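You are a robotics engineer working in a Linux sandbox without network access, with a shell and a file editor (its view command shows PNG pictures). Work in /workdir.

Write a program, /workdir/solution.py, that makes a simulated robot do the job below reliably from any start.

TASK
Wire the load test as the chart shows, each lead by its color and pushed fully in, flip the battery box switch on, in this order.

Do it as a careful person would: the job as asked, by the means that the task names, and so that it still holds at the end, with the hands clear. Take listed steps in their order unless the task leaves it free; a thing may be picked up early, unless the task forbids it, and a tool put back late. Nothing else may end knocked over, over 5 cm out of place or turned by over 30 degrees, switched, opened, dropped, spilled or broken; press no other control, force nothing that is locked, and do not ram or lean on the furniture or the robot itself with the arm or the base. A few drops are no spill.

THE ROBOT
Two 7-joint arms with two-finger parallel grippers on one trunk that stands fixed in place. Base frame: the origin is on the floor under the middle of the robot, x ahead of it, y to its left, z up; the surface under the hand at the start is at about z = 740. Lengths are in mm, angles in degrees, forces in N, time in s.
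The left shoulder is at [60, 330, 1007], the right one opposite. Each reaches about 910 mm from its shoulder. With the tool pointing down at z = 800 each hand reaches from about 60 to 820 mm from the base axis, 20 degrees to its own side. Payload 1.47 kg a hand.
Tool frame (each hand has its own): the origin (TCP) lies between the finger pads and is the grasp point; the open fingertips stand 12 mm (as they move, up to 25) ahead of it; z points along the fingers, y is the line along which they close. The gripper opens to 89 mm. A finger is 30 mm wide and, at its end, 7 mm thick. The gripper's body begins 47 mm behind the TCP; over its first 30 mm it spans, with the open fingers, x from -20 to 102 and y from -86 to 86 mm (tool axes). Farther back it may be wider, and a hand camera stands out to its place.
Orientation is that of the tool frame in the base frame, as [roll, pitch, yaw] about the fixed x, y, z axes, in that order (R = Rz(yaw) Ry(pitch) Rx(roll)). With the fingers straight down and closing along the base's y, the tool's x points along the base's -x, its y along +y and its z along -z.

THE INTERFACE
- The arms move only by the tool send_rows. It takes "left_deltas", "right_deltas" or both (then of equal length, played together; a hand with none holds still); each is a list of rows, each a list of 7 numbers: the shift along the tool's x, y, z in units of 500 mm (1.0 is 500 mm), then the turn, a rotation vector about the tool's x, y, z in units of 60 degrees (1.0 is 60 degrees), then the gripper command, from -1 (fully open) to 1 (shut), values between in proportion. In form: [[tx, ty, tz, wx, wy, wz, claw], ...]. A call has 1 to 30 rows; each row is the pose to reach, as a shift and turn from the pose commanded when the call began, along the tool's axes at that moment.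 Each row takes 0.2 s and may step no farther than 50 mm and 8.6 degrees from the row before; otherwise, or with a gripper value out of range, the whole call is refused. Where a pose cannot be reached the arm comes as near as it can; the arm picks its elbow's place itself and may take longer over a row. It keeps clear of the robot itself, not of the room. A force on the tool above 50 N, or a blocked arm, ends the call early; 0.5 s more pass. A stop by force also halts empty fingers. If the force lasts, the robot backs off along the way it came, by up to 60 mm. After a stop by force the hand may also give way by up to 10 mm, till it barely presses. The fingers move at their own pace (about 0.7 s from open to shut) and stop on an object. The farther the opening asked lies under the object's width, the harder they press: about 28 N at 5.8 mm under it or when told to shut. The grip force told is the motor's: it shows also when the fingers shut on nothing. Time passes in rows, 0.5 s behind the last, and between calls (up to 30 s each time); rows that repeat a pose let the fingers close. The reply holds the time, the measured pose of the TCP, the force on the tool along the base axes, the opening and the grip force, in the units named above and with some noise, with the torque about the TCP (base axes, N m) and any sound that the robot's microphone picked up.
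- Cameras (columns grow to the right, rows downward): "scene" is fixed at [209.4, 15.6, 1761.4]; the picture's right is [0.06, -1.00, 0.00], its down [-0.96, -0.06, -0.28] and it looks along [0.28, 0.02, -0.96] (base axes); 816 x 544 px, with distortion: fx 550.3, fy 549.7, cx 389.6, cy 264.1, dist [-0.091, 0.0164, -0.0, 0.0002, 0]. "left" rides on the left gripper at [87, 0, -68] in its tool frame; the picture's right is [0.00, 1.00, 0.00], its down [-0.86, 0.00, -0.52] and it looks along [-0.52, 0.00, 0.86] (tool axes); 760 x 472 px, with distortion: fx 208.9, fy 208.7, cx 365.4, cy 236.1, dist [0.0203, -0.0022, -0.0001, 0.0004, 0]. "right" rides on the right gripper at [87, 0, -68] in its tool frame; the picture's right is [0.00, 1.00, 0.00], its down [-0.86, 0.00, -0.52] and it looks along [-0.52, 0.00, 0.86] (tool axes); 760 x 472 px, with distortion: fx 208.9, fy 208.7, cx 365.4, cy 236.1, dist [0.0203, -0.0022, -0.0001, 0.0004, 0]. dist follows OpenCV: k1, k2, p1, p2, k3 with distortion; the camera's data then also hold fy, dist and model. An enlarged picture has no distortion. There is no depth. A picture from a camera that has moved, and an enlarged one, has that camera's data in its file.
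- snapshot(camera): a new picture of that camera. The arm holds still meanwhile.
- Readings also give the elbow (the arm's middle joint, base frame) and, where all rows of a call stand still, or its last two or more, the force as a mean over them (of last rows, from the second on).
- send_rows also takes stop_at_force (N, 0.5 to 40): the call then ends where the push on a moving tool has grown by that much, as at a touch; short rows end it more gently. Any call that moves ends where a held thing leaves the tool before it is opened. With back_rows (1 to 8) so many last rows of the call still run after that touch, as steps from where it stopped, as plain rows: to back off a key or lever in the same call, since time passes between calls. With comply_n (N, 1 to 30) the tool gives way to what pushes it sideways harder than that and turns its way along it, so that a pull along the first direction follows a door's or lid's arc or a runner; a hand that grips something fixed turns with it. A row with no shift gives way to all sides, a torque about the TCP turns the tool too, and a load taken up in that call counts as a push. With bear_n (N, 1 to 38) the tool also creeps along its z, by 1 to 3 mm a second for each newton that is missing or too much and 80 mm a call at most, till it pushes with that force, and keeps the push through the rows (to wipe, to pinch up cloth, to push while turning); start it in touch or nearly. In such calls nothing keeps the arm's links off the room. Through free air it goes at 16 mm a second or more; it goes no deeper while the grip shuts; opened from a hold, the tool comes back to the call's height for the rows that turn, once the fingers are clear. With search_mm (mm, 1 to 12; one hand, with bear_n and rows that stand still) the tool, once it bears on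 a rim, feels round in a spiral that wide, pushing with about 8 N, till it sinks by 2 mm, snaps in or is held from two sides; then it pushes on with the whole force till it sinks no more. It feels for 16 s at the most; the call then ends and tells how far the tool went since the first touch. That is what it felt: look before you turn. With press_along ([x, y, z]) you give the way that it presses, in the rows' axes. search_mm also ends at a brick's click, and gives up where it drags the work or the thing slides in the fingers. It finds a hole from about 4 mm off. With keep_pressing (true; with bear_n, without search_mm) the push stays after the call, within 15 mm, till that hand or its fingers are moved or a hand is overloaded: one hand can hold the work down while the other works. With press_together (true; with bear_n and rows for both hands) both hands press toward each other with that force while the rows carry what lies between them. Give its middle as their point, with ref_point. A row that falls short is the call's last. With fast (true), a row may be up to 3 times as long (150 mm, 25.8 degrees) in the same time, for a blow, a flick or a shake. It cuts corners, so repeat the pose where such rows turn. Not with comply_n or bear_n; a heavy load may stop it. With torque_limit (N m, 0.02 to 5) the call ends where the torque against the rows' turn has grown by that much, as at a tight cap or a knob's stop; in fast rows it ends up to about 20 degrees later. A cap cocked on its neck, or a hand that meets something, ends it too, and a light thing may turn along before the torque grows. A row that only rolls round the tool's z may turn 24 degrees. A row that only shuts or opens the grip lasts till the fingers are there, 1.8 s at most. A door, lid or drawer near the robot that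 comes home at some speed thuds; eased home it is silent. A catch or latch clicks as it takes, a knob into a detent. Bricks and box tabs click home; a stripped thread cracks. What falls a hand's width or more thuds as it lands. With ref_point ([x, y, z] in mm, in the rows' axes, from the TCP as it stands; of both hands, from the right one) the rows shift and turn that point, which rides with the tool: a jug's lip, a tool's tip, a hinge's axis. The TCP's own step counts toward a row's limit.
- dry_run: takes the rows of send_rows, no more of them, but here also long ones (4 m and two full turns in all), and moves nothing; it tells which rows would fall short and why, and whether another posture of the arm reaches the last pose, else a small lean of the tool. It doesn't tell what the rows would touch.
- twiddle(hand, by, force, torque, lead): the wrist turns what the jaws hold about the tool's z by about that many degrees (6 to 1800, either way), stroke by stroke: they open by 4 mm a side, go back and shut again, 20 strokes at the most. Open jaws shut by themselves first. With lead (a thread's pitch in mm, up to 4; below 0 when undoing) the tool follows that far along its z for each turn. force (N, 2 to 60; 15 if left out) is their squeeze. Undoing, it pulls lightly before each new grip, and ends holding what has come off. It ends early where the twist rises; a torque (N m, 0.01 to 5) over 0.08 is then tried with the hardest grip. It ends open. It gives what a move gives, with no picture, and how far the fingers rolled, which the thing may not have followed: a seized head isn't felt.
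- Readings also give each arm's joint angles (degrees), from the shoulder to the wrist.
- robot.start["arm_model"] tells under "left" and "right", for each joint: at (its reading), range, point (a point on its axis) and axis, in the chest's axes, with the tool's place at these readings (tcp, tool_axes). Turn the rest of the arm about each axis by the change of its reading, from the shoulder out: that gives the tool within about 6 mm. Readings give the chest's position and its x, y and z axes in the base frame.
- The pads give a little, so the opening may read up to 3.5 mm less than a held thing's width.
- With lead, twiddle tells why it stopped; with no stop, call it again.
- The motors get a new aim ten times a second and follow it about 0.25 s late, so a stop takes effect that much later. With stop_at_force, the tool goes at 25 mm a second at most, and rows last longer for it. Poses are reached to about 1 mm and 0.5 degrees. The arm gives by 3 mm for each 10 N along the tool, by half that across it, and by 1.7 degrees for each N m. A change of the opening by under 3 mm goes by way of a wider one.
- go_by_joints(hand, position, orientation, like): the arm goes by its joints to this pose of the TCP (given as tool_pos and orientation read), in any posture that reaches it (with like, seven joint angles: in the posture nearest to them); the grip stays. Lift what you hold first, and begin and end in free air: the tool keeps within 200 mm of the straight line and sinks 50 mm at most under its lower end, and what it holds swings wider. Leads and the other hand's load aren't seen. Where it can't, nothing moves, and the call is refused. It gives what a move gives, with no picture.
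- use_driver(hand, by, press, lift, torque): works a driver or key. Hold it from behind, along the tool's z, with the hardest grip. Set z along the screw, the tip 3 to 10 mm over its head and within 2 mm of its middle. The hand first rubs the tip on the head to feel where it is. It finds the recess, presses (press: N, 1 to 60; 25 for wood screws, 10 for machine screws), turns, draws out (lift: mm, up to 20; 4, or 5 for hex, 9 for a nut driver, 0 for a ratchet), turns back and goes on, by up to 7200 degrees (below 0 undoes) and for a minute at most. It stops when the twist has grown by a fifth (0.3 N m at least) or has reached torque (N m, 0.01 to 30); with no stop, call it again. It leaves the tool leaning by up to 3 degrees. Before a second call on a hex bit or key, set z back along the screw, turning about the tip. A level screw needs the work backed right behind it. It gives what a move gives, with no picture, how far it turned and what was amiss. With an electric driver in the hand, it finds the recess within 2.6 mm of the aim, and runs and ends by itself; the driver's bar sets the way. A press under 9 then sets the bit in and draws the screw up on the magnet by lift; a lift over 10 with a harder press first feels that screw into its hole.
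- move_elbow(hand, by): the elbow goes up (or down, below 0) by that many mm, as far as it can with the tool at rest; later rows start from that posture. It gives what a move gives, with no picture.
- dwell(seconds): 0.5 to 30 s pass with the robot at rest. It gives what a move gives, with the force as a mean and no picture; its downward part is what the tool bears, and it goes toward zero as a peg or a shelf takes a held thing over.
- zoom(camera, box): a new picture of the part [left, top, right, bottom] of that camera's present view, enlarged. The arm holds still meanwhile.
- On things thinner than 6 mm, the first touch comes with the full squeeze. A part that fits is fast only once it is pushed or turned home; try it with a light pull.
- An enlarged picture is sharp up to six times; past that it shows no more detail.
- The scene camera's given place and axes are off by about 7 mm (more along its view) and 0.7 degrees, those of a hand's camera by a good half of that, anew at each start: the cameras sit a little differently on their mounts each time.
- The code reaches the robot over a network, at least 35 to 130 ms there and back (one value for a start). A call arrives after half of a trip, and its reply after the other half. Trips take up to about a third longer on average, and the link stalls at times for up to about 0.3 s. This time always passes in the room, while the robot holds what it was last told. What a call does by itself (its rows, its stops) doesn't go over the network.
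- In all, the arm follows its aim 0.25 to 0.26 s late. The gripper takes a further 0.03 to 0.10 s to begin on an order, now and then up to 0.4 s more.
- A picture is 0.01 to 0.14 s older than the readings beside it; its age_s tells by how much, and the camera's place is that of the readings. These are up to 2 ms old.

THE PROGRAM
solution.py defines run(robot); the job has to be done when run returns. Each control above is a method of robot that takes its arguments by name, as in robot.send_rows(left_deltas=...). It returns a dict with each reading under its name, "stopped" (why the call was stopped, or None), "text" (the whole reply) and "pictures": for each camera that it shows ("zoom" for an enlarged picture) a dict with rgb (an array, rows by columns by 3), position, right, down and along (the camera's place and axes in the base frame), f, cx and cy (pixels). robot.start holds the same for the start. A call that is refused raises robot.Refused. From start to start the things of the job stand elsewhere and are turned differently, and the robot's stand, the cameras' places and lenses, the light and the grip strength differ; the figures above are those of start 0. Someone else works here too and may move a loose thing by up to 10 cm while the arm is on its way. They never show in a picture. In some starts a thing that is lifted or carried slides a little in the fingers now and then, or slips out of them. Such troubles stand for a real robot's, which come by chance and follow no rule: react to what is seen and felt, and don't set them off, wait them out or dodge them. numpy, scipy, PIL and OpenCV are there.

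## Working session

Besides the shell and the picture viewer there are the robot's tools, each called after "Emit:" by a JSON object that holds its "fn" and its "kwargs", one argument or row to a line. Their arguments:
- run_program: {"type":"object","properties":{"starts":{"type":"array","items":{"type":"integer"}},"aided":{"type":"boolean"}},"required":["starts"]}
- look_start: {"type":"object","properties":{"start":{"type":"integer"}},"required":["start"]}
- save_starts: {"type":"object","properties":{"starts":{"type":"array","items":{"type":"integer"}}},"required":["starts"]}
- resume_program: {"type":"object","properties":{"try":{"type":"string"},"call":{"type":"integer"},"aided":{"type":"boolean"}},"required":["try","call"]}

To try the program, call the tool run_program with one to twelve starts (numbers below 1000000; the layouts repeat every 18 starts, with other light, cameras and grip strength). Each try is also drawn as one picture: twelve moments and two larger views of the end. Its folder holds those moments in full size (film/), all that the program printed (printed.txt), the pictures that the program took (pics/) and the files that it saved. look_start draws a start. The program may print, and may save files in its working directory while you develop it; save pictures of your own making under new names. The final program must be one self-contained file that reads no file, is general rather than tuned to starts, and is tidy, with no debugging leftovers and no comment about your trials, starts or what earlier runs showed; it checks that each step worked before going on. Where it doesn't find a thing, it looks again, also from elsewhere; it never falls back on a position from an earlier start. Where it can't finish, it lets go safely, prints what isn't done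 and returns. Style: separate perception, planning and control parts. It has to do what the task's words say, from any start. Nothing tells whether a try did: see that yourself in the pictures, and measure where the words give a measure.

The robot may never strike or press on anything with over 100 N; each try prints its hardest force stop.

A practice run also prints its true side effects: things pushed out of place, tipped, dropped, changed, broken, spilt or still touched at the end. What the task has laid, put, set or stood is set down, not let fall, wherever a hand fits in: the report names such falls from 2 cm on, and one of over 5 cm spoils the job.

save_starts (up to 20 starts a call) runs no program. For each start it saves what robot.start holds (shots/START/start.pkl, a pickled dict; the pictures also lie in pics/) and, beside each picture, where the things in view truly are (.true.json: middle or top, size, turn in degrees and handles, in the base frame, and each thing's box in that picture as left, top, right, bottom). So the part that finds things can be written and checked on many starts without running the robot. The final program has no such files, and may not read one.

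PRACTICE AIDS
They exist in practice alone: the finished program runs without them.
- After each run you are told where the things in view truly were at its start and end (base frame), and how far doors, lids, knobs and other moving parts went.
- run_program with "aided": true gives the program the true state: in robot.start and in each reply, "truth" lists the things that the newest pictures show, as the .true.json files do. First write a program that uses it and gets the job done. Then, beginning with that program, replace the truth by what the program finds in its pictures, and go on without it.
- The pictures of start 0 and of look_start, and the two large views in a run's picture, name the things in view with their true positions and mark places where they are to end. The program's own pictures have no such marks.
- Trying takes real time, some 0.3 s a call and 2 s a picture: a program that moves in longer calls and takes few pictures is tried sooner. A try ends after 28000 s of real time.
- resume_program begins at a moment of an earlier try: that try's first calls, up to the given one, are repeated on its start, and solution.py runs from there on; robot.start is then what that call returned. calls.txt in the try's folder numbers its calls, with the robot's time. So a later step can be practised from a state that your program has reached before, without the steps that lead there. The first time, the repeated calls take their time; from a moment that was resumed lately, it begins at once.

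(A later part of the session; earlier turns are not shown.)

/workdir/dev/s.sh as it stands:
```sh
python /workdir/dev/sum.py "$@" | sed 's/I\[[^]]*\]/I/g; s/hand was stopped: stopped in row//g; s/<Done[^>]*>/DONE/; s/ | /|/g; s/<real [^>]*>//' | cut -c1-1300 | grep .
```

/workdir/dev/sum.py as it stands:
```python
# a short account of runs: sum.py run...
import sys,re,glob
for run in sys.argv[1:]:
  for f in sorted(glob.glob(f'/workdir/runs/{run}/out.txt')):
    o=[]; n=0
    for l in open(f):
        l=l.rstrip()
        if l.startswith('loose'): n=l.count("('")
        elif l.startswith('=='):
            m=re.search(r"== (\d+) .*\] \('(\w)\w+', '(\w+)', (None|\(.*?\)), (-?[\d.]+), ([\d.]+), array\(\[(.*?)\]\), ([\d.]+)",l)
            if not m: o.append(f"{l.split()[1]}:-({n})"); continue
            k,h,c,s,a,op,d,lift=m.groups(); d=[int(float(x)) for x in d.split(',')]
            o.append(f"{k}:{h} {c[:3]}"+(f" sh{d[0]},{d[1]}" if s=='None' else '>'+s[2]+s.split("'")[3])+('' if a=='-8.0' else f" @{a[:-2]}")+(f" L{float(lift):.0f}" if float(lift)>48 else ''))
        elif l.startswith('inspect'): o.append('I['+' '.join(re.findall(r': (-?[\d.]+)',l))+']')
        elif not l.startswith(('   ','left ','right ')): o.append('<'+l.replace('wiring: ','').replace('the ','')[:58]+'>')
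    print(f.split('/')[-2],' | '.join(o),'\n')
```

Emit:
{"fn": "run_program", "kwargs": {
  "starts": [90,91,92,93,95,96,97,100,104,107],
  "aided": true
}}

```text
start 90: the program ran to its end; ended at 880 s after 484 calls; force stops 0; side effects: none; picture: runs/017_start90/film.png
truly, at the start (base frame, mm): black banana lead middle [394.0, 176.0, 742.0]; black rig plug middle [507.0, 169.0, 745.0], turned 73.0 degrees; black rig plug middle [492.0, 119.0, 745.0], turned 73.0 degrees; red banana lead middle [407.0, 72.0, 742.0]; red rig plug middle [519.0, 46.0, 745.0], turned 64.0 degrees; red rig plug middle [495.0, -1.0, 745.0], turned 64.0 degrees; yellow banana lead middle [430.0, 274.0, 742.0]; yellow rig plug middle [541.0, 300.0, 745.0], turned 90.0 degrees; yellow rig plug middle [541.0, 248.0, 745.0], turned 90.0 degrees; orange banana lead middle [444.0, -211.0, 742.0]; orange rig plug middle [552.0, -174.0, 745.0], turned 96.0 degrees; orange rig plug middle [557.0, -226.0, 745.0], turned 96.0 degrees; blue banana lead middle [378.0, -36.0, 742.0]; blue rig plug middle [490.0, -56.0, 745.0], turned 66.0 degrees; blue rig plug middle [469.0, -104.0, 745.0], turned 66.0 degrees; battery box switch middle [624.0, 231.0, 827.0], turned to -12.0 degrees (shut -12.0, open 12.0)
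truly, at the end (base frame, mm): black banana lead middle [500.0, 107.0, 761.0]; black rig plug middle [587.0, 212.0, 782.0], turned 87.0 degrees; black rig plug middle [602.0, 2.0, 782.0], turned 90.0 degrees; red banana lead middle [490.0, 182.0, 762.0]; red rig plug middle [589.0, 252.0, 782.0], turned 87.0 degrees; red rig plug middle [602.0, 118.0, 782.0], turned 90.0 degrees; yellow banana lead middle [509.0, 13.0, 764.0]; yellow rig plug middle [602.0, -38.0, 782.0], turned 90.0 degrees; yellow rig plug middle [601.0, 78.0, 782.0], turned 90.0 degrees; orange banana lead middle [497.0, -153.0, 763.0]; orange rig plug middle [602.0, -78.0, 782.0], turned 90.0 degrees; orange rig plug middle [600.0, -198.0, 782.0], turned 90.0 degrees; blue banana lead middle [495.0, -171.0, 762.0]; blue rig plug middle [602.0, -118.0, 782.0], turned 90.0 degrees; blue rig plug middle [600.0, -238.0, 782.0], turned 90.0 degrees; battery box switch middle [624.0, 230.0, 827.0], turned to 12.0 degrees (shut -12.0, open 12.0)
truly, parts that move: battery box switch turns from -12 (shut) to 12 (open) degrees: -12 at the start, -12 to 12 on the way, 12 at the end

start 91: the program ran to its end; ended at 906 s after 502 calls; force stops 0; side effects: none; picture: runs/017_start91/film.png
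truly, at the start (base frame, mm): black banana lead middle [420.0, 9.0, 742.0]; black rig plug middle [533.0, 20.0, 745.0], turned 82.0 degrees; black rig plug middle [526.0, -31.0, 745.0], turned 82.0 degrees; red banana lead middle [487.0, -111.0, 742.0]; red rig plug middle [599.0, -93.0, 745.0], turned 86.0 degrees; red rig plug middle [596.0, -145.0, 745.0], turned 86.0 degrees; yellow banana lead middle [464.0, 162.0, 742.0]; yellow rig plug middle [578.0, 167.0, 745.0], turned 80.0 degrees; yellow rig plug middle [569.0, 116.0, 745.0], turned 80.0 degrees; orange banana lead middle [426.0, -363.0, 742.0]; orange rig plug middle [521.0, -304.0, 745.0], turned 113.0 degrees; orange rig plug middle [541.0, -351.0, 745.0], turned 113.0 degrees; blue banana lead middle [474.0, -226.0, 742.0]; blue rig plug middle [588.0, -211.0, 745.0], turned 84.0 degrees; blue rig plug middle [583.0, -262.0, 745.0], turned 84.0 degrees; battery box switch middle [671.0, 127.0, 827.0], turned to -12.0 degrees (shut -12.0, open 12.0)
truly, at the end (base frame, mm): black banana lead middle [545.0, 1.0, 761.0]; black rig plug middle [636.0, 105.0, 782.0], turned 92.0 degrees; black rig plug middle [645.0, -101.0, 782.0], turned 89.0 degrees; red banana lead middle [539.0, 88.0, 764.0]; red rig plug middle [629.0, 18.0, 782.0], turned 85.0 degrees; red rig plug middle [635.0, 145.0, 782.0], turned 92.0 degrees; yellow banana lead middle [542.0, -87.0, 763.0]; yellow rig plug middle [645.0, -141.0, 782.0], turned 89.0 degrees; yellow rig plug middle [625.0, -21.0, 782.0], turned 85.0 degrees; orange banana lead middle [532.0, -233.0, 762.0]; orange rig plug middle [644.0, -181.0, 782.0], turned 89.0 degrees; orange rig plug middle [630.0, -303.0, 782.0], turned 93.0 degrees; blue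 banana lead middle [531.0, -279.0, 762.0]; blue rig plug middle [644.0, -221.0, 782.0], turned 89.0 degrees; blue rig plug middle [631.0, -343.0, 782.0], turned 92.0 degrees; battery box switch middle [671.0, 126.0, 827.0], turned to 12.0 degrees (shut -12.0, open 12.0)
truly, parts that move: battery box switch turns from -12 (shut) to 12 (open) degrees: -12 at the start, -12 to 12 on the way, 12 at the end

start 92: the program ran to its end; ended at 1045 s after 595 calls; force stops 0; side effects: none; picture: runs/017_start92/film.png
truly, at the start (base frame, mm): black banana lead middle [452.0, 154.0, 742.0]; black rig plug middle [566.0, 154.0, 745.0], turned 77.0 degrees; black rig plug middle [554.0, 103.0, 745.0], turned 77.0 degrees; red banana lead middle [488.0, -23.0, 744.0]; red rig plug middle [587.0, 37.0, 745.0], turned 109.0 degrees; red rig plug middle [601.0, -13.0, 745.0], turned 106.0 degrees; yellow banana lead middle [485.0, 236.0, 742.0]; yellow rig plug middle [596.0, 265.0, 745.0], turned 92.0 degrees; yellow rig plug middle [597.0, 213.0, 745.0], turned 92.0 degrees; orange banana lead middle [415.0, -191.0, 742.0]; orange rig plug middle [529.0, -187.0, 745.0], turned 79.0 degrees; orange rig plug middle [519.0, -238.0, 745.0], turned 79.0 degrees; blue banana lead middle [448.0, -95.0, 743.0]; blue rig plug middle [560.0, -93.0, 745.0], turned 78.0 degrees; blue rig plug middle [554.0, -138.0, 745.0], turned 79.0 degrees; battery box switch middle [677.0, 241.0, 827.0], turned to -12.0 degrees (shut -12.0, open 12.0)
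truly, at the end (base frame, mm): black banana lead middle [553.0, 106.0, 760.0]; black rig plug middle [643.0, 217.0, 782.0], turned 96.0 degrees; black rig plug middle [651.0, 2.0, 782.0], turned 90.0 degrees; red banana lead middle [561.0, 198.0, 767.0]; red rig plug middle [650.0, 118.0, 782.0], turned 89.0 degrees; red rig plug middle [639.0, 257.0, 782.0], turned 96.0 degrees; yellow banana lead middle [557.0, 14.0, 764.0]; yellow rig plug middle [651.0, -38.0, 782.0], turned 90.0 degrees; yellow rig plug middle [650.0, 78.0, 782.0], turned 89.0 degrees; orange banana lead middle [537.0, -130.0, 763.0]; orange rig plug middle [652.0, -78.0, 782.0], turned 90.0 degrees; orange rig plug middle [635.0, -198.0, 782.0], turned 83.0 degrees; blue banana lead middle [537.0, -155.0, 763.0]; blue rig plug middle [652.0, -118.0, 782.0], turned 90.0 degrees; blue rig plug middle [630.0, -237.0, 782.0], turned 83.0 degrees; battery box switch middle [677.0, 240.0, 827.0], turned to 12.0 degrees (shut -12.0, open 12.0)
truly, parts that move: battery box switch turns from -12 (shut) to 12 (open) degrees: -12 at the start, -12 to 12 on the way, 12 at the end

start 93: the program ran to its end; ended at 971 s after 526 calls; force stops 0; side effects: none; picture: runs/017_start93/film.png
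truly, at the start (base frame, mm): black banana lead middle [300.0, 117.0, 742.0]; black rig plug middle [411.0, 141.0, 745.0], turned 89.0 degrees; black rig plug middle [410.0, 89.0, 745.0], turned 89.0 degrees; red banana lead middle [332.0, -26.0, 746.0]; red rig plug middle [436.0, 16.0, 745.0], turned 100.0 degrees; red rig plug middle [445.0, -35.0, 745.0], turned 99.0 degrees; yellow banana lead middle [299.0, 200.0, 742.0]; yellow rig plug middle [381.0, 279.0, 745.0], turned 121.0 degrees; yellow rig plug middle [408.0, 234.0, 745.0], turned 121.0 degrees; orange banana lead middle [266.0, -132.0, 742.0]; orange rig plug middle [375.0, -165.0, 745.0], turned 60.0 degrees; orange rig plug middle [349.0, -210.0, 745.0], turned 60.0 degrees; blue banana lead middle [260.0, -38.0, 742.0]; blue rig plug middle [373.0, -54.0, 745.0], turned 69.0 degrees; blue rig plug middle [354.0, -102.0, 745.0], turned 69.0 degrees; battery box switch middle [508.0, 234.0, 827.0], turned to -12.0 degrees (shut -12.0, open 12.0)
truly, at the end (base frame, mm): black banana lead middle [356.0, 185.0, 755.0]; black rig plug middle [477.0, 207.0, 782.0], turned 102.0 degrees; black rig plug middle [391.0, 265.0, 747.0], turned 160.0 degrees; red banana lead middle [361.0, 181.0, 766.0]; red rig plug middle [469.0, 246.0, 782.0], turned 102.0 degrees; red rig plug middle [467.0, 122.0, 782.0], turned 92.0 degrees; yellow banana lead middle [298.0, 201.0, 742.0]; yellow rig plug middle [381.0, 280.0, 745.0], turned 121.0 degrees; yellow rig plug middle [408.0, 234.0, 746.0], turned 121.0 degrees; orange banana lead middle [378.0, -127.0, 762.0]; orange rig plug middle [501.0, -78.0, 782.0], turned 91.0 degrees; orange rig plug middle [465.0, -197.0, 782.0], turned 91.0 degrees; blue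 banana lead middle [379.0, -164.0, 763.0]; blue rig plug middle [501.0, -118.0, 782.0], turned 90.0 degrees; blue rig plug middle [467.0, -237.0, 782.0], turned 91.0 degrees; battery box switch middle [508.0, 234.0, 827.0], turned to -12.0 degrees (shut -12.0, open 12.0)
truly, parts that move: battery box switch turns from -12 (shut) to 12 (open) degrees: -12 at the start, -12 to -12 on the way, -12 at the end

start 95: the program ran to its end; ended at 926 s after 526 calls; force stops 0; side effects: none; picture: runs/017_start95/film.png
truly, at the start (base frame, mm): black banana lead middle [329.0, 194.0, 743.0]; black rig plug middle [428.0, 234.0, 746.0], turned 93.0 degrees; black rig plug middle [447.0, 191.0, 745.0], turned 101.0 degrees; red banana lead middle [400.0, 82.0, 742.0]; red rig plug middle [496.0, 124.0, 745.0], turned 115.0 degrees; red rig plug middle [518.0, 76.0, 745.0], turned 115.0 degrees; yellow banana lead middle [343.0, 257.0, 743.0]; yellow rig plug middle [428.0, 335.0, 745.0], turned 122.0 degrees; yellow rig plug middle [450.0, 289.0, 745.0], turned 121.0 degrees; orange banana lead middle [336.0, -128.0, 742.0]; orange rig plug middle [439.0, -79.0, 745.0], turned 103.0 degrees; orange rig plug middle [451.0, -129.0, 745.0], turned 103.0 degrees; blue banana lead middle [316.0, 34.0, 742.0]; blue rig plug middle [430.0, 26.0, 745.0], turned 73.0 degrees; blue rig plug middle [414.0, -23.0, 745.0], turned 73.0 degrees; battery box switch middle [571.0, 323.0, 827.0], turned to -12.0 degrees (shut -12.0, open 12.0)
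truly, at the end (base frame, mm): black banana lead middle [447.0, 198.0, 761.0]; black rig plug middle [535.0, 302.0, 782.0], turned 91.0 degrees; black rig plug middle [552.0, 102.0, 782.0], turned 90.0 degrees; red banana lead middle [468.0, 311.0, 771.0]; red rig plug middle [551.0, 217.0, 782.0], turned 91.0 degrees; red rig plug middle [535.0, 342.0, 782.0], turned 91.0 degrees; yellow banana lead middle [445.0, 117.0, 762.0]; yellow rig plug middle [551.0, 177.0, 782.0], turned 91.0 degrees; yellow rig plug middle [552.0, 62.0, 782.0], turned 90.0 degrees; orange banana lead middle [439.0, -33.0, 762.0]; orange rig plug middle [552.0, 22.0, 782.0], turned 90.0 degrees; orange rig plug middle [539.0, -98.0, 782.0], turned 89.0 degrees; blue banana lead middle [438.0, -74.0, 763.0]; blue rig plug middle [552.0, -18.0, 782.0], turned 90.0 degrees; blue rig plug middle [538.0, -138.0, 782.0], turned 89.0 degrees; battery box switch middle [571.0, 322.0, 827.0], turned to 12.0 degrees (shut -12.0, open 12.0)
truly, parts that move: battery box switch turns from -12 (shut) to 12 (open) degrees: -12 at the start, -12 to 12 on the way, 12 at the end

start 96: the program ran to its end; ended at 991 s after 553 calls; force stops 0; side effects: none; picture: runs/017_start96/film.png
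truly, at the start (base frame, mm): black banana lead middle [360.0, 134.0, 742.0]; black rig plug middle [473.0, 126.0, 745.0], turned 78.0 degrees; black rig plug middle [460.0, 81.0, 745.0], turned 75.0 degrees; red banana lead middle [347.0, 8.0, 742.0]; red rig plug middle [460.0, 26.0, 745.0], turned 86.0 degrees; red rig plug middle [456.0, -26.0, 745.0], turned 86.0 degrees; yellow banana lead middle [358.0, 181.0, 744.0]; yellow rig plug middle [441.0, 257.0, 745.0], turned 122.0 degrees; yellow rig plug middle [467.0, 215.0, 745.0], turned 119.0 degrees; orange banana lead middle [343.0, -252.0, 742.0]; orange rig plug middle [446.0, -203.0, 745.0], turned 102.0 degrees; orange rig plug middle [457.0, -254.0, 745.0], turned 102.0 degrees; blue banana lead middle [329.0, -114.0, 742.0]; blue rig plug middle [442.0, -105.0, 745.0], turned 81.0 degrees; blue rig plug middle [435.0, -157.0, 745.0], turned 81.0 degrees; battery box switch middle [549.0, 228.0, 827.0], turned to -12.0 degrees (shut -12.0, open 12.0)
truly, at the end (base frame, mm): black banana lead middle [438.0, 100.0, 759.0]; black rig plug middle [512.0, 210.0, 782.0], turned 88.0 degrees; black rig plug middle [551.0, 3.0, 782.0], turned 89.0 degrees; red banana lead middle [448.0, 193.0, 772.0]; red rig plug middle [551.0, 118.0, 782.0], turned 90.0 degrees; red rig plug middle [514.0, 250.0, 782.0], turned 88.0 degrees; yellow banana lead middle [459.0, 11.0, 765.0]; yellow rig plug middle [551.0, -37.0, 782.0], turned 89.0 degrees; yellow rig plug middle [551.0, 77.0, 782.0], turned 91.0 degrees; orange banana lead middle [441.0, -140.0, 762.0]; orange rig plug middle [550.0, -77.0, 782.0], turned 89.0 degrees; orange rig plug middle [543.0, -203.0, 782.0], turned 96.0 degrees; blue banana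 lead middle [442.0, -183.0, 763.0]; blue rig plug middle [549.0, -117.0, 782.0], turned 89.0 degrees; blue rig plug middle [547.0, -243.0, 782.0], turned 96.0 degrees; battery box switch middle [549.0, 228.0, 827.0], turned to 12.0 degrees (shut -12.0, open 12.0)
truly, parts that move: battery box switch turns from -12 (shut) to 12 (open) degrees: -12 at the start, -12 to 12 on the way, 12 at the end

start 97: the program ran to its end; ended at 894 s after 508 calls; force stops 0; side effects: none; picture: runs/017_start97/film.png
truly, at the start (base frame, mm): black banana lead middle [299.0, 212.0, 742.0]; black rig plug middle [410.0, 185.0, 745.0], turned 63.0 degrees; black rig plug middle [386.0, 139.0, 745.0], turned 63.0 degrees; red banana lead middle [325.0, 93.0, 742.0]; red rig plug middle [438.0, 77.0, 745.0], turned 69.0 degrees; red rig plug middle [419.0, 29.0, 745.0], turned 69.0 degrees; yellow banana lead middle [276.0, 304.0, 742.0]; yellow rig plug middle [390.0, 313.0, 745.0], turned 81.0 degrees; yellow rig plug middle [382.0, 262.0, 745.0], turned 81.0 degrees; orange banana lead middle [316.0, -200.0, 742.0]; orange rig plug middle [422.0, -158.0, 745.0], turned 98.0 degrees; orange rig plug middle [430.0, -209.0, 745.0], turned 98.0 degrees; blue banana lead middle [291.0, -102.0, 742.0]; blue rig plug middle [385.0, -36.0, 745.0], turned 112.0 degrees; blue rig plug middle [404.0, -84.0, 745.0], turned 112.0 degrees; battery box switch middle [499.0, 279.0, 827.0], turned to -12.0 degrees (shut -12.0, open 12.0)
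truly, at the end (base frame, mm): black banana lead middle [377.0, 145.0, 760.0]; black rig plug middle [466.0, 254.0, 782.0], turned 98.0 degrees; black rig plug middle [480.0, 48.0, 782.0], turned 94.0 degrees; red banana lead middle [376.0, 217.0, 763.0]; red rig plug middle [461.0, 294.0, 782.0], turned 98.0 degrees; red rig plug middle [502.0, 168.0, 782.0], turned 90.0 degrees; yellow banana lead middle [400.0, 68.0, 768.0]; yellow rig plug middle [482.0, 8.0, 782.0], turned 94.0 degrees; yellow rig plug middle [502.0, 128.0, 782.0], turned 90.0 degrees; orange banana lead middle [380.0, -90.0, 762.0]; orange rig plug middle [485.0, -32.0, 782.0], turned 94.0 degrees; orange rig plug middle [489.0, -147.0, 782.0], turned 81.0 degrees; blue banana lead middle [382.0, -108.0, 761.0]; blue rig plug middle [488.0, -72.0, 782.0], turned 94.0 degrees; blue rig plug middle [482.0, -186.0, 782.0], turned 81.0 degrees; battery box switch middle [499.0, 278.0, 827.0], turned to 12.0 degrees (shut -12.0, open 12.0)
truly, parts that move: battery box switch turns from -12 (shut) to 12 (open) degrees: -12 at the start, -12 to 12 on the way, 12 at the end

start 100: the program ran to its end; ended at 958 s after 559 calls; force stops 0; side effects: none; picture: runs/017_start100/film.png
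truly, at the start (base frame, mm): black banana lead middle [394.0, 187.0, 743.0]; black rig plug middle [489.0, 260.0, 745.0], turned 117.0 degrees; black rig plug middle [499.0, 209.0, 745.0], turned 120.0 degrees; red banana lead middle [370.0, 119.0, 745.0]; red rig plug middle [482.0, 146.0, 745.0], turned 91.0 degrees; red rig plug middle [481.0, 94.0, 745.0], turned 89.0 degrees; yellow banana lead middle [410.0, 362.0, 742.0]; yellow rig plug middle [524.0, 368.0, 745.0], turned 80.0 degrees; yellow rig plug middle [515.0, 317.0, 745.0], turned 80.0 degrees; orange banana lead middle [426.0, -89.0, 742.0]; orange rig plug middle [540.0, -83.0, 745.0], turned 80.0 degrees; orange rig plug middle [531.0, -134.0, 745.0], turned 80.0 degrees; blue banana lead middle [337.0, 59.0, 742.0]; blue rig plug middle [451.0, 60.0, 745.0], turned 77.0 degrees; blue rig plug middle [440.0, 10.0, 745.0], turned 77.0 degrees; battery box switch middle [603.0, 331.0, 827.0], turned to -12.0 degrees (shut -12.0, open 12.0)
truly, at the end (base frame, mm): black banana lead middle [490.0, 196.0, 762.0]; black rig plug middle [569.0, 307.0, 782.0], turned 95.0 degrees; black rig plug middle [602.0, 102.0, 782.0], turned 90.0 degrees; red banana lead middle [478.0, 264.0, 762.0]; red rig plug middle [565.0, 347.0, 782.0], turned 96.0 degrees; red rig plug middle [598.0, 215.0, 782.0], turned 94.0 degrees; yellow banana lead middle [507.0, 110.0, 764.0]; yellow rig plug middle [602.0, 62.0, 782.0], turned 90.0 degrees; yellow rig plug middle [600.0, 175.0, 782.0], turned 93.0 degrees; orange banana lead middle [491.0, -33.0, 762.0]; orange rig plug middle [602.0, 22.0, 782.0], turned 90.0 degrees; orange rig plug middle [594.0, -94.0, 782.0], turned 89.0 degrees; blue banana lead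 middle [490.0, -73.0, 763.0]; blue rig plug middle [602.0, -18.0, 782.0], turned 90.0 degrees; blue rig plug middle [593.0, -134.0, 782.0], turned 88.0 degrees; battery box switch middle [603.0, 330.0, 827.0], turned to 12.0 degrees (shut -12.0, open 12.0)
truly, parts that move: battery box switch turns from -12 (shut) to 12 (open) degrees: -12 at the start, -12 to 12 on the way, 12 at the end

start 104: the program ran to its end; ended at 1129 s after 631 calls; force stops 0; side effects: none; picture: runs/017_start104/film.png
truly, at the start (base frame, mm): black banana lead middle [525.0, 130.0, 742.0]; black rig plug middle [635.0, 153.0, 745.0], turned 94.0 degrees; black rig plug middle [636.0, 107.0, 745.0], turned 90.0 degrees; red banana lead middle [501.0, -25.0, 742.0]; red rig plug middle [602.0, 28.0, 745.0], turned 104.0 degrees; red rig plug middle [615.0, -23.0, 745.0], turned 104.0 degrees; yellow banana lead middle [493.0, 202.0, 742.0]; yellow rig plug middle [606.0, 249.0, 745.0], turned 107.0 degrees; yellow rig plug middle [597.0, 200.0, 745.0], turned 104.0 degrees; orange banana lead middle [446.0, -258.0, 742.0]; orange rig plug middle [529.0, -180.0, 745.0], turned 120.0 degrees; orange rig plug middle [555.0, -225.0, 745.0], turned 120.0 degrees; blue banana lead middle [521.0, -139.0, 742.0]; blue rig plug middle [611.0, -68.0, 745.0], turned 115.0 degrees; blue rig plug middle [633.0, -115.0, 745.0], turned 115.0 degrees; battery box switch middle [714.0, 227.0, 827.0], turned to -12.0 degrees (shut -12.0, open 12.0)
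truly, at the end (base frame, mm): black banana lead middle [593.0, 96.0, 766.0]; black rig plug middle [681.0, 203.0, 782.0], turned 95.0 degrees; black rig plug middle [701.0, -3.0, 782.0], turned 89.0 degrees; red banana lead middle [571.0, 179.0, 762.0]; red rig plug middle [677.0, 243.0, 782.0], turned 95.0 degrees; red rig plug middle [678.0, 115.0, 782.0], turned 87.0 degrees; yellow banana lead middle [600.0, 3.0, 763.0]; yellow rig plug middle [700.0, -43.0, 782.0], turned 88.0 degrees; yellow rig plug middle [675.0, 75.0, 782.0], turned 87.0 degrees; orange banana lead middle [589.0, -134.0, 763.0]; orange rig plug middle [699.0, -83.0, 782.0], turned 88.0 degrees; orange rig plug middle [694.0, -197.0, 782.0], turned 86.0 degrees; blue banana lead middle [587.0, -173.0, 762.0]; blue rig plug middle [698.0, -123.0, 782.0], turned 88.0 degrees; blue rig plug middle [690.0, -237.0, 782.0], turned 85.0 degrees; battery box switch middle [715.0, 226.0, 827.0], turned to 12.0 degrees (shut -12.0, open 12.0)
truly, parts that move: battery box switch turns from -12 (shut) to 12 (open) degrees: -12 at the start, -12 to 12 on the way, 12 at the end

start 107: the program ran to its end; ended at 897 s after 510 calls; force stops 0; side effects: none; picture: runs/017_start107/film.png
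truly, at the start (base frame, mm): black banana lead middle [484.0, 166.0, 742.0]; black rig plug middle [596.0, 146.0, 745.0], turned 66.0 degrees; black rig plug middle [575.0, 98.0, 745.0], turned 66.0 degrees; red banana lead middle [468.0, 15.0, 742.0]; red rig plug middle [581.0, 32.0, 745.0], turned 85.0 degrees; red rig plug middle [577.0, -20.0, 745.0], turned 85.0 degrees; yellow banana lead middle [448.0, 332.0, 742.0]; yellow rig plug middle [554.0, 289.0, 745.0], turned 55.0 degrees; yellow rig plug middle [524.0, 247.0, 745.0], turned 55.0 degrees; orange banana lead middle [379.0, -132.0, 744.0]; orange rig plug middle [486.0, -174.0, 745.0], turned 64.0 degrees; orange rig plug middle [453.0, -217.0, 745.0], turned 53.0 degrees; blue banana lead middle [408.0, -102.0, 742.0]; blue rig plug middle [514.0, -60.0, 745.0], turned 96.0 degrees; blue rig plug middle [522.0, -112.0, 745.0], turned 99.0 degrees; battery box switch middle [686.0, 231.0, 827.0], turned to -12.0 degrees (shut -12.0, open 12.0)
truly, at the end (base frame, mm): black banana lead middle [547.0, 116.0, 761.0]; black rig plug middle [650.0, 210.0, 782.0], turned 90.0 degrees; black rig plug middle [637.0, 8.0, 782.0], turned 85.0 degrees; red banana lead middle [544.0, 183.0, 763.0]; red rig plug middle [650.0, 250.0, 782.0], turned 90.0 degrees; red rig plug middle [650.0, 121.0, 782.0], turned 92.0 degrees; yellow banana lead middle [550.0, 22.0, 765.0]; yellow rig plug middle [633.0, -32.0, 782.0], turned 85.0 degrees; yellow rig plug middle [651.0, 81.0, 782.0], turned 91.0 degrees; orange banana lead middle [535.0, -137.0, 762.0]; orange rig plug middle [630.0, -72.0, 782.0], turned 85.0 degrees; orange rig plug middle [652.0, -198.0, 782.0], turned 90.0 degrees; blue banana lead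 middle [534.0, -181.0, 762.0]; blue rig plug middle [626.0, -112.0, 782.0], turned 84.0 degrees; blue rig plug middle [652.0, -238.0, 782.0], turned 90.0 degrees; battery box switch middle [686.0, 230.0, 827.0], turned to 12.0 degrees (shut -12.0, open 12.0)
truly, parts that move: battery box switch turns from -12 (shut) to 12 (open) degrees: -12 at the start, -12 to 12 on the way, 12 at the end
```

```bash
cd /workdir && ls runs | tail -30 && wc -l src/*.py && sh dev/s.sh '017_start93' | tail -60
```

```text
010_start67
010_start68
010_start71
011_start67
012_start67
013_start67
014_start73
014_start74
014_start76
014_start78
014_start79
014_start80
014_start81
014_start83
014_start84
014_start85
014_start87
014_start88
015_start74
016_start74
017_start100
017_start104
017_start107
017_start90
017_start91
017_start92
017_start93
017_start95
017_start96
017_start97
  110 src/00_head.py
   71 src/10_view.py
  193 src/11_boxes.py
  285 src/12_leads.py
   60 src/20_arm.py
  403 src/21_plan.py
  118 src/30_hand.py
  125 src/31_eyes.py
  192 src/32_work.py
  110 src/39_run.py
 1667 total
017_start93 0:l red sh-79,-16|1:l bla>b-|2:l bla sh-25,171|3:r blu sh-69,-104|4:l red sh-32,-8|5:r ora>l+|6:r ora>cOUT+|7:l red>b+|8:r red>aIN|9:r blu>cOUT-|10:r blu>l-|11:-(3)|I|12:-(3)|13:-(3)|<no plug was found that can be taken>|I|14:-(3)|15:-(3)|16:-(3)|<no plug was found that can be taken>|I|17:-(3)|18:-(3)|19:-(3)|<no plug was found that can be taken>|<Not done: yellow plug is not in ammeter OUT.>|<Not done: yellow plug is not in converter IN+.>|<Not done: black plug is not in converter IN-.>|<Not done: switch is not on.>| 
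```

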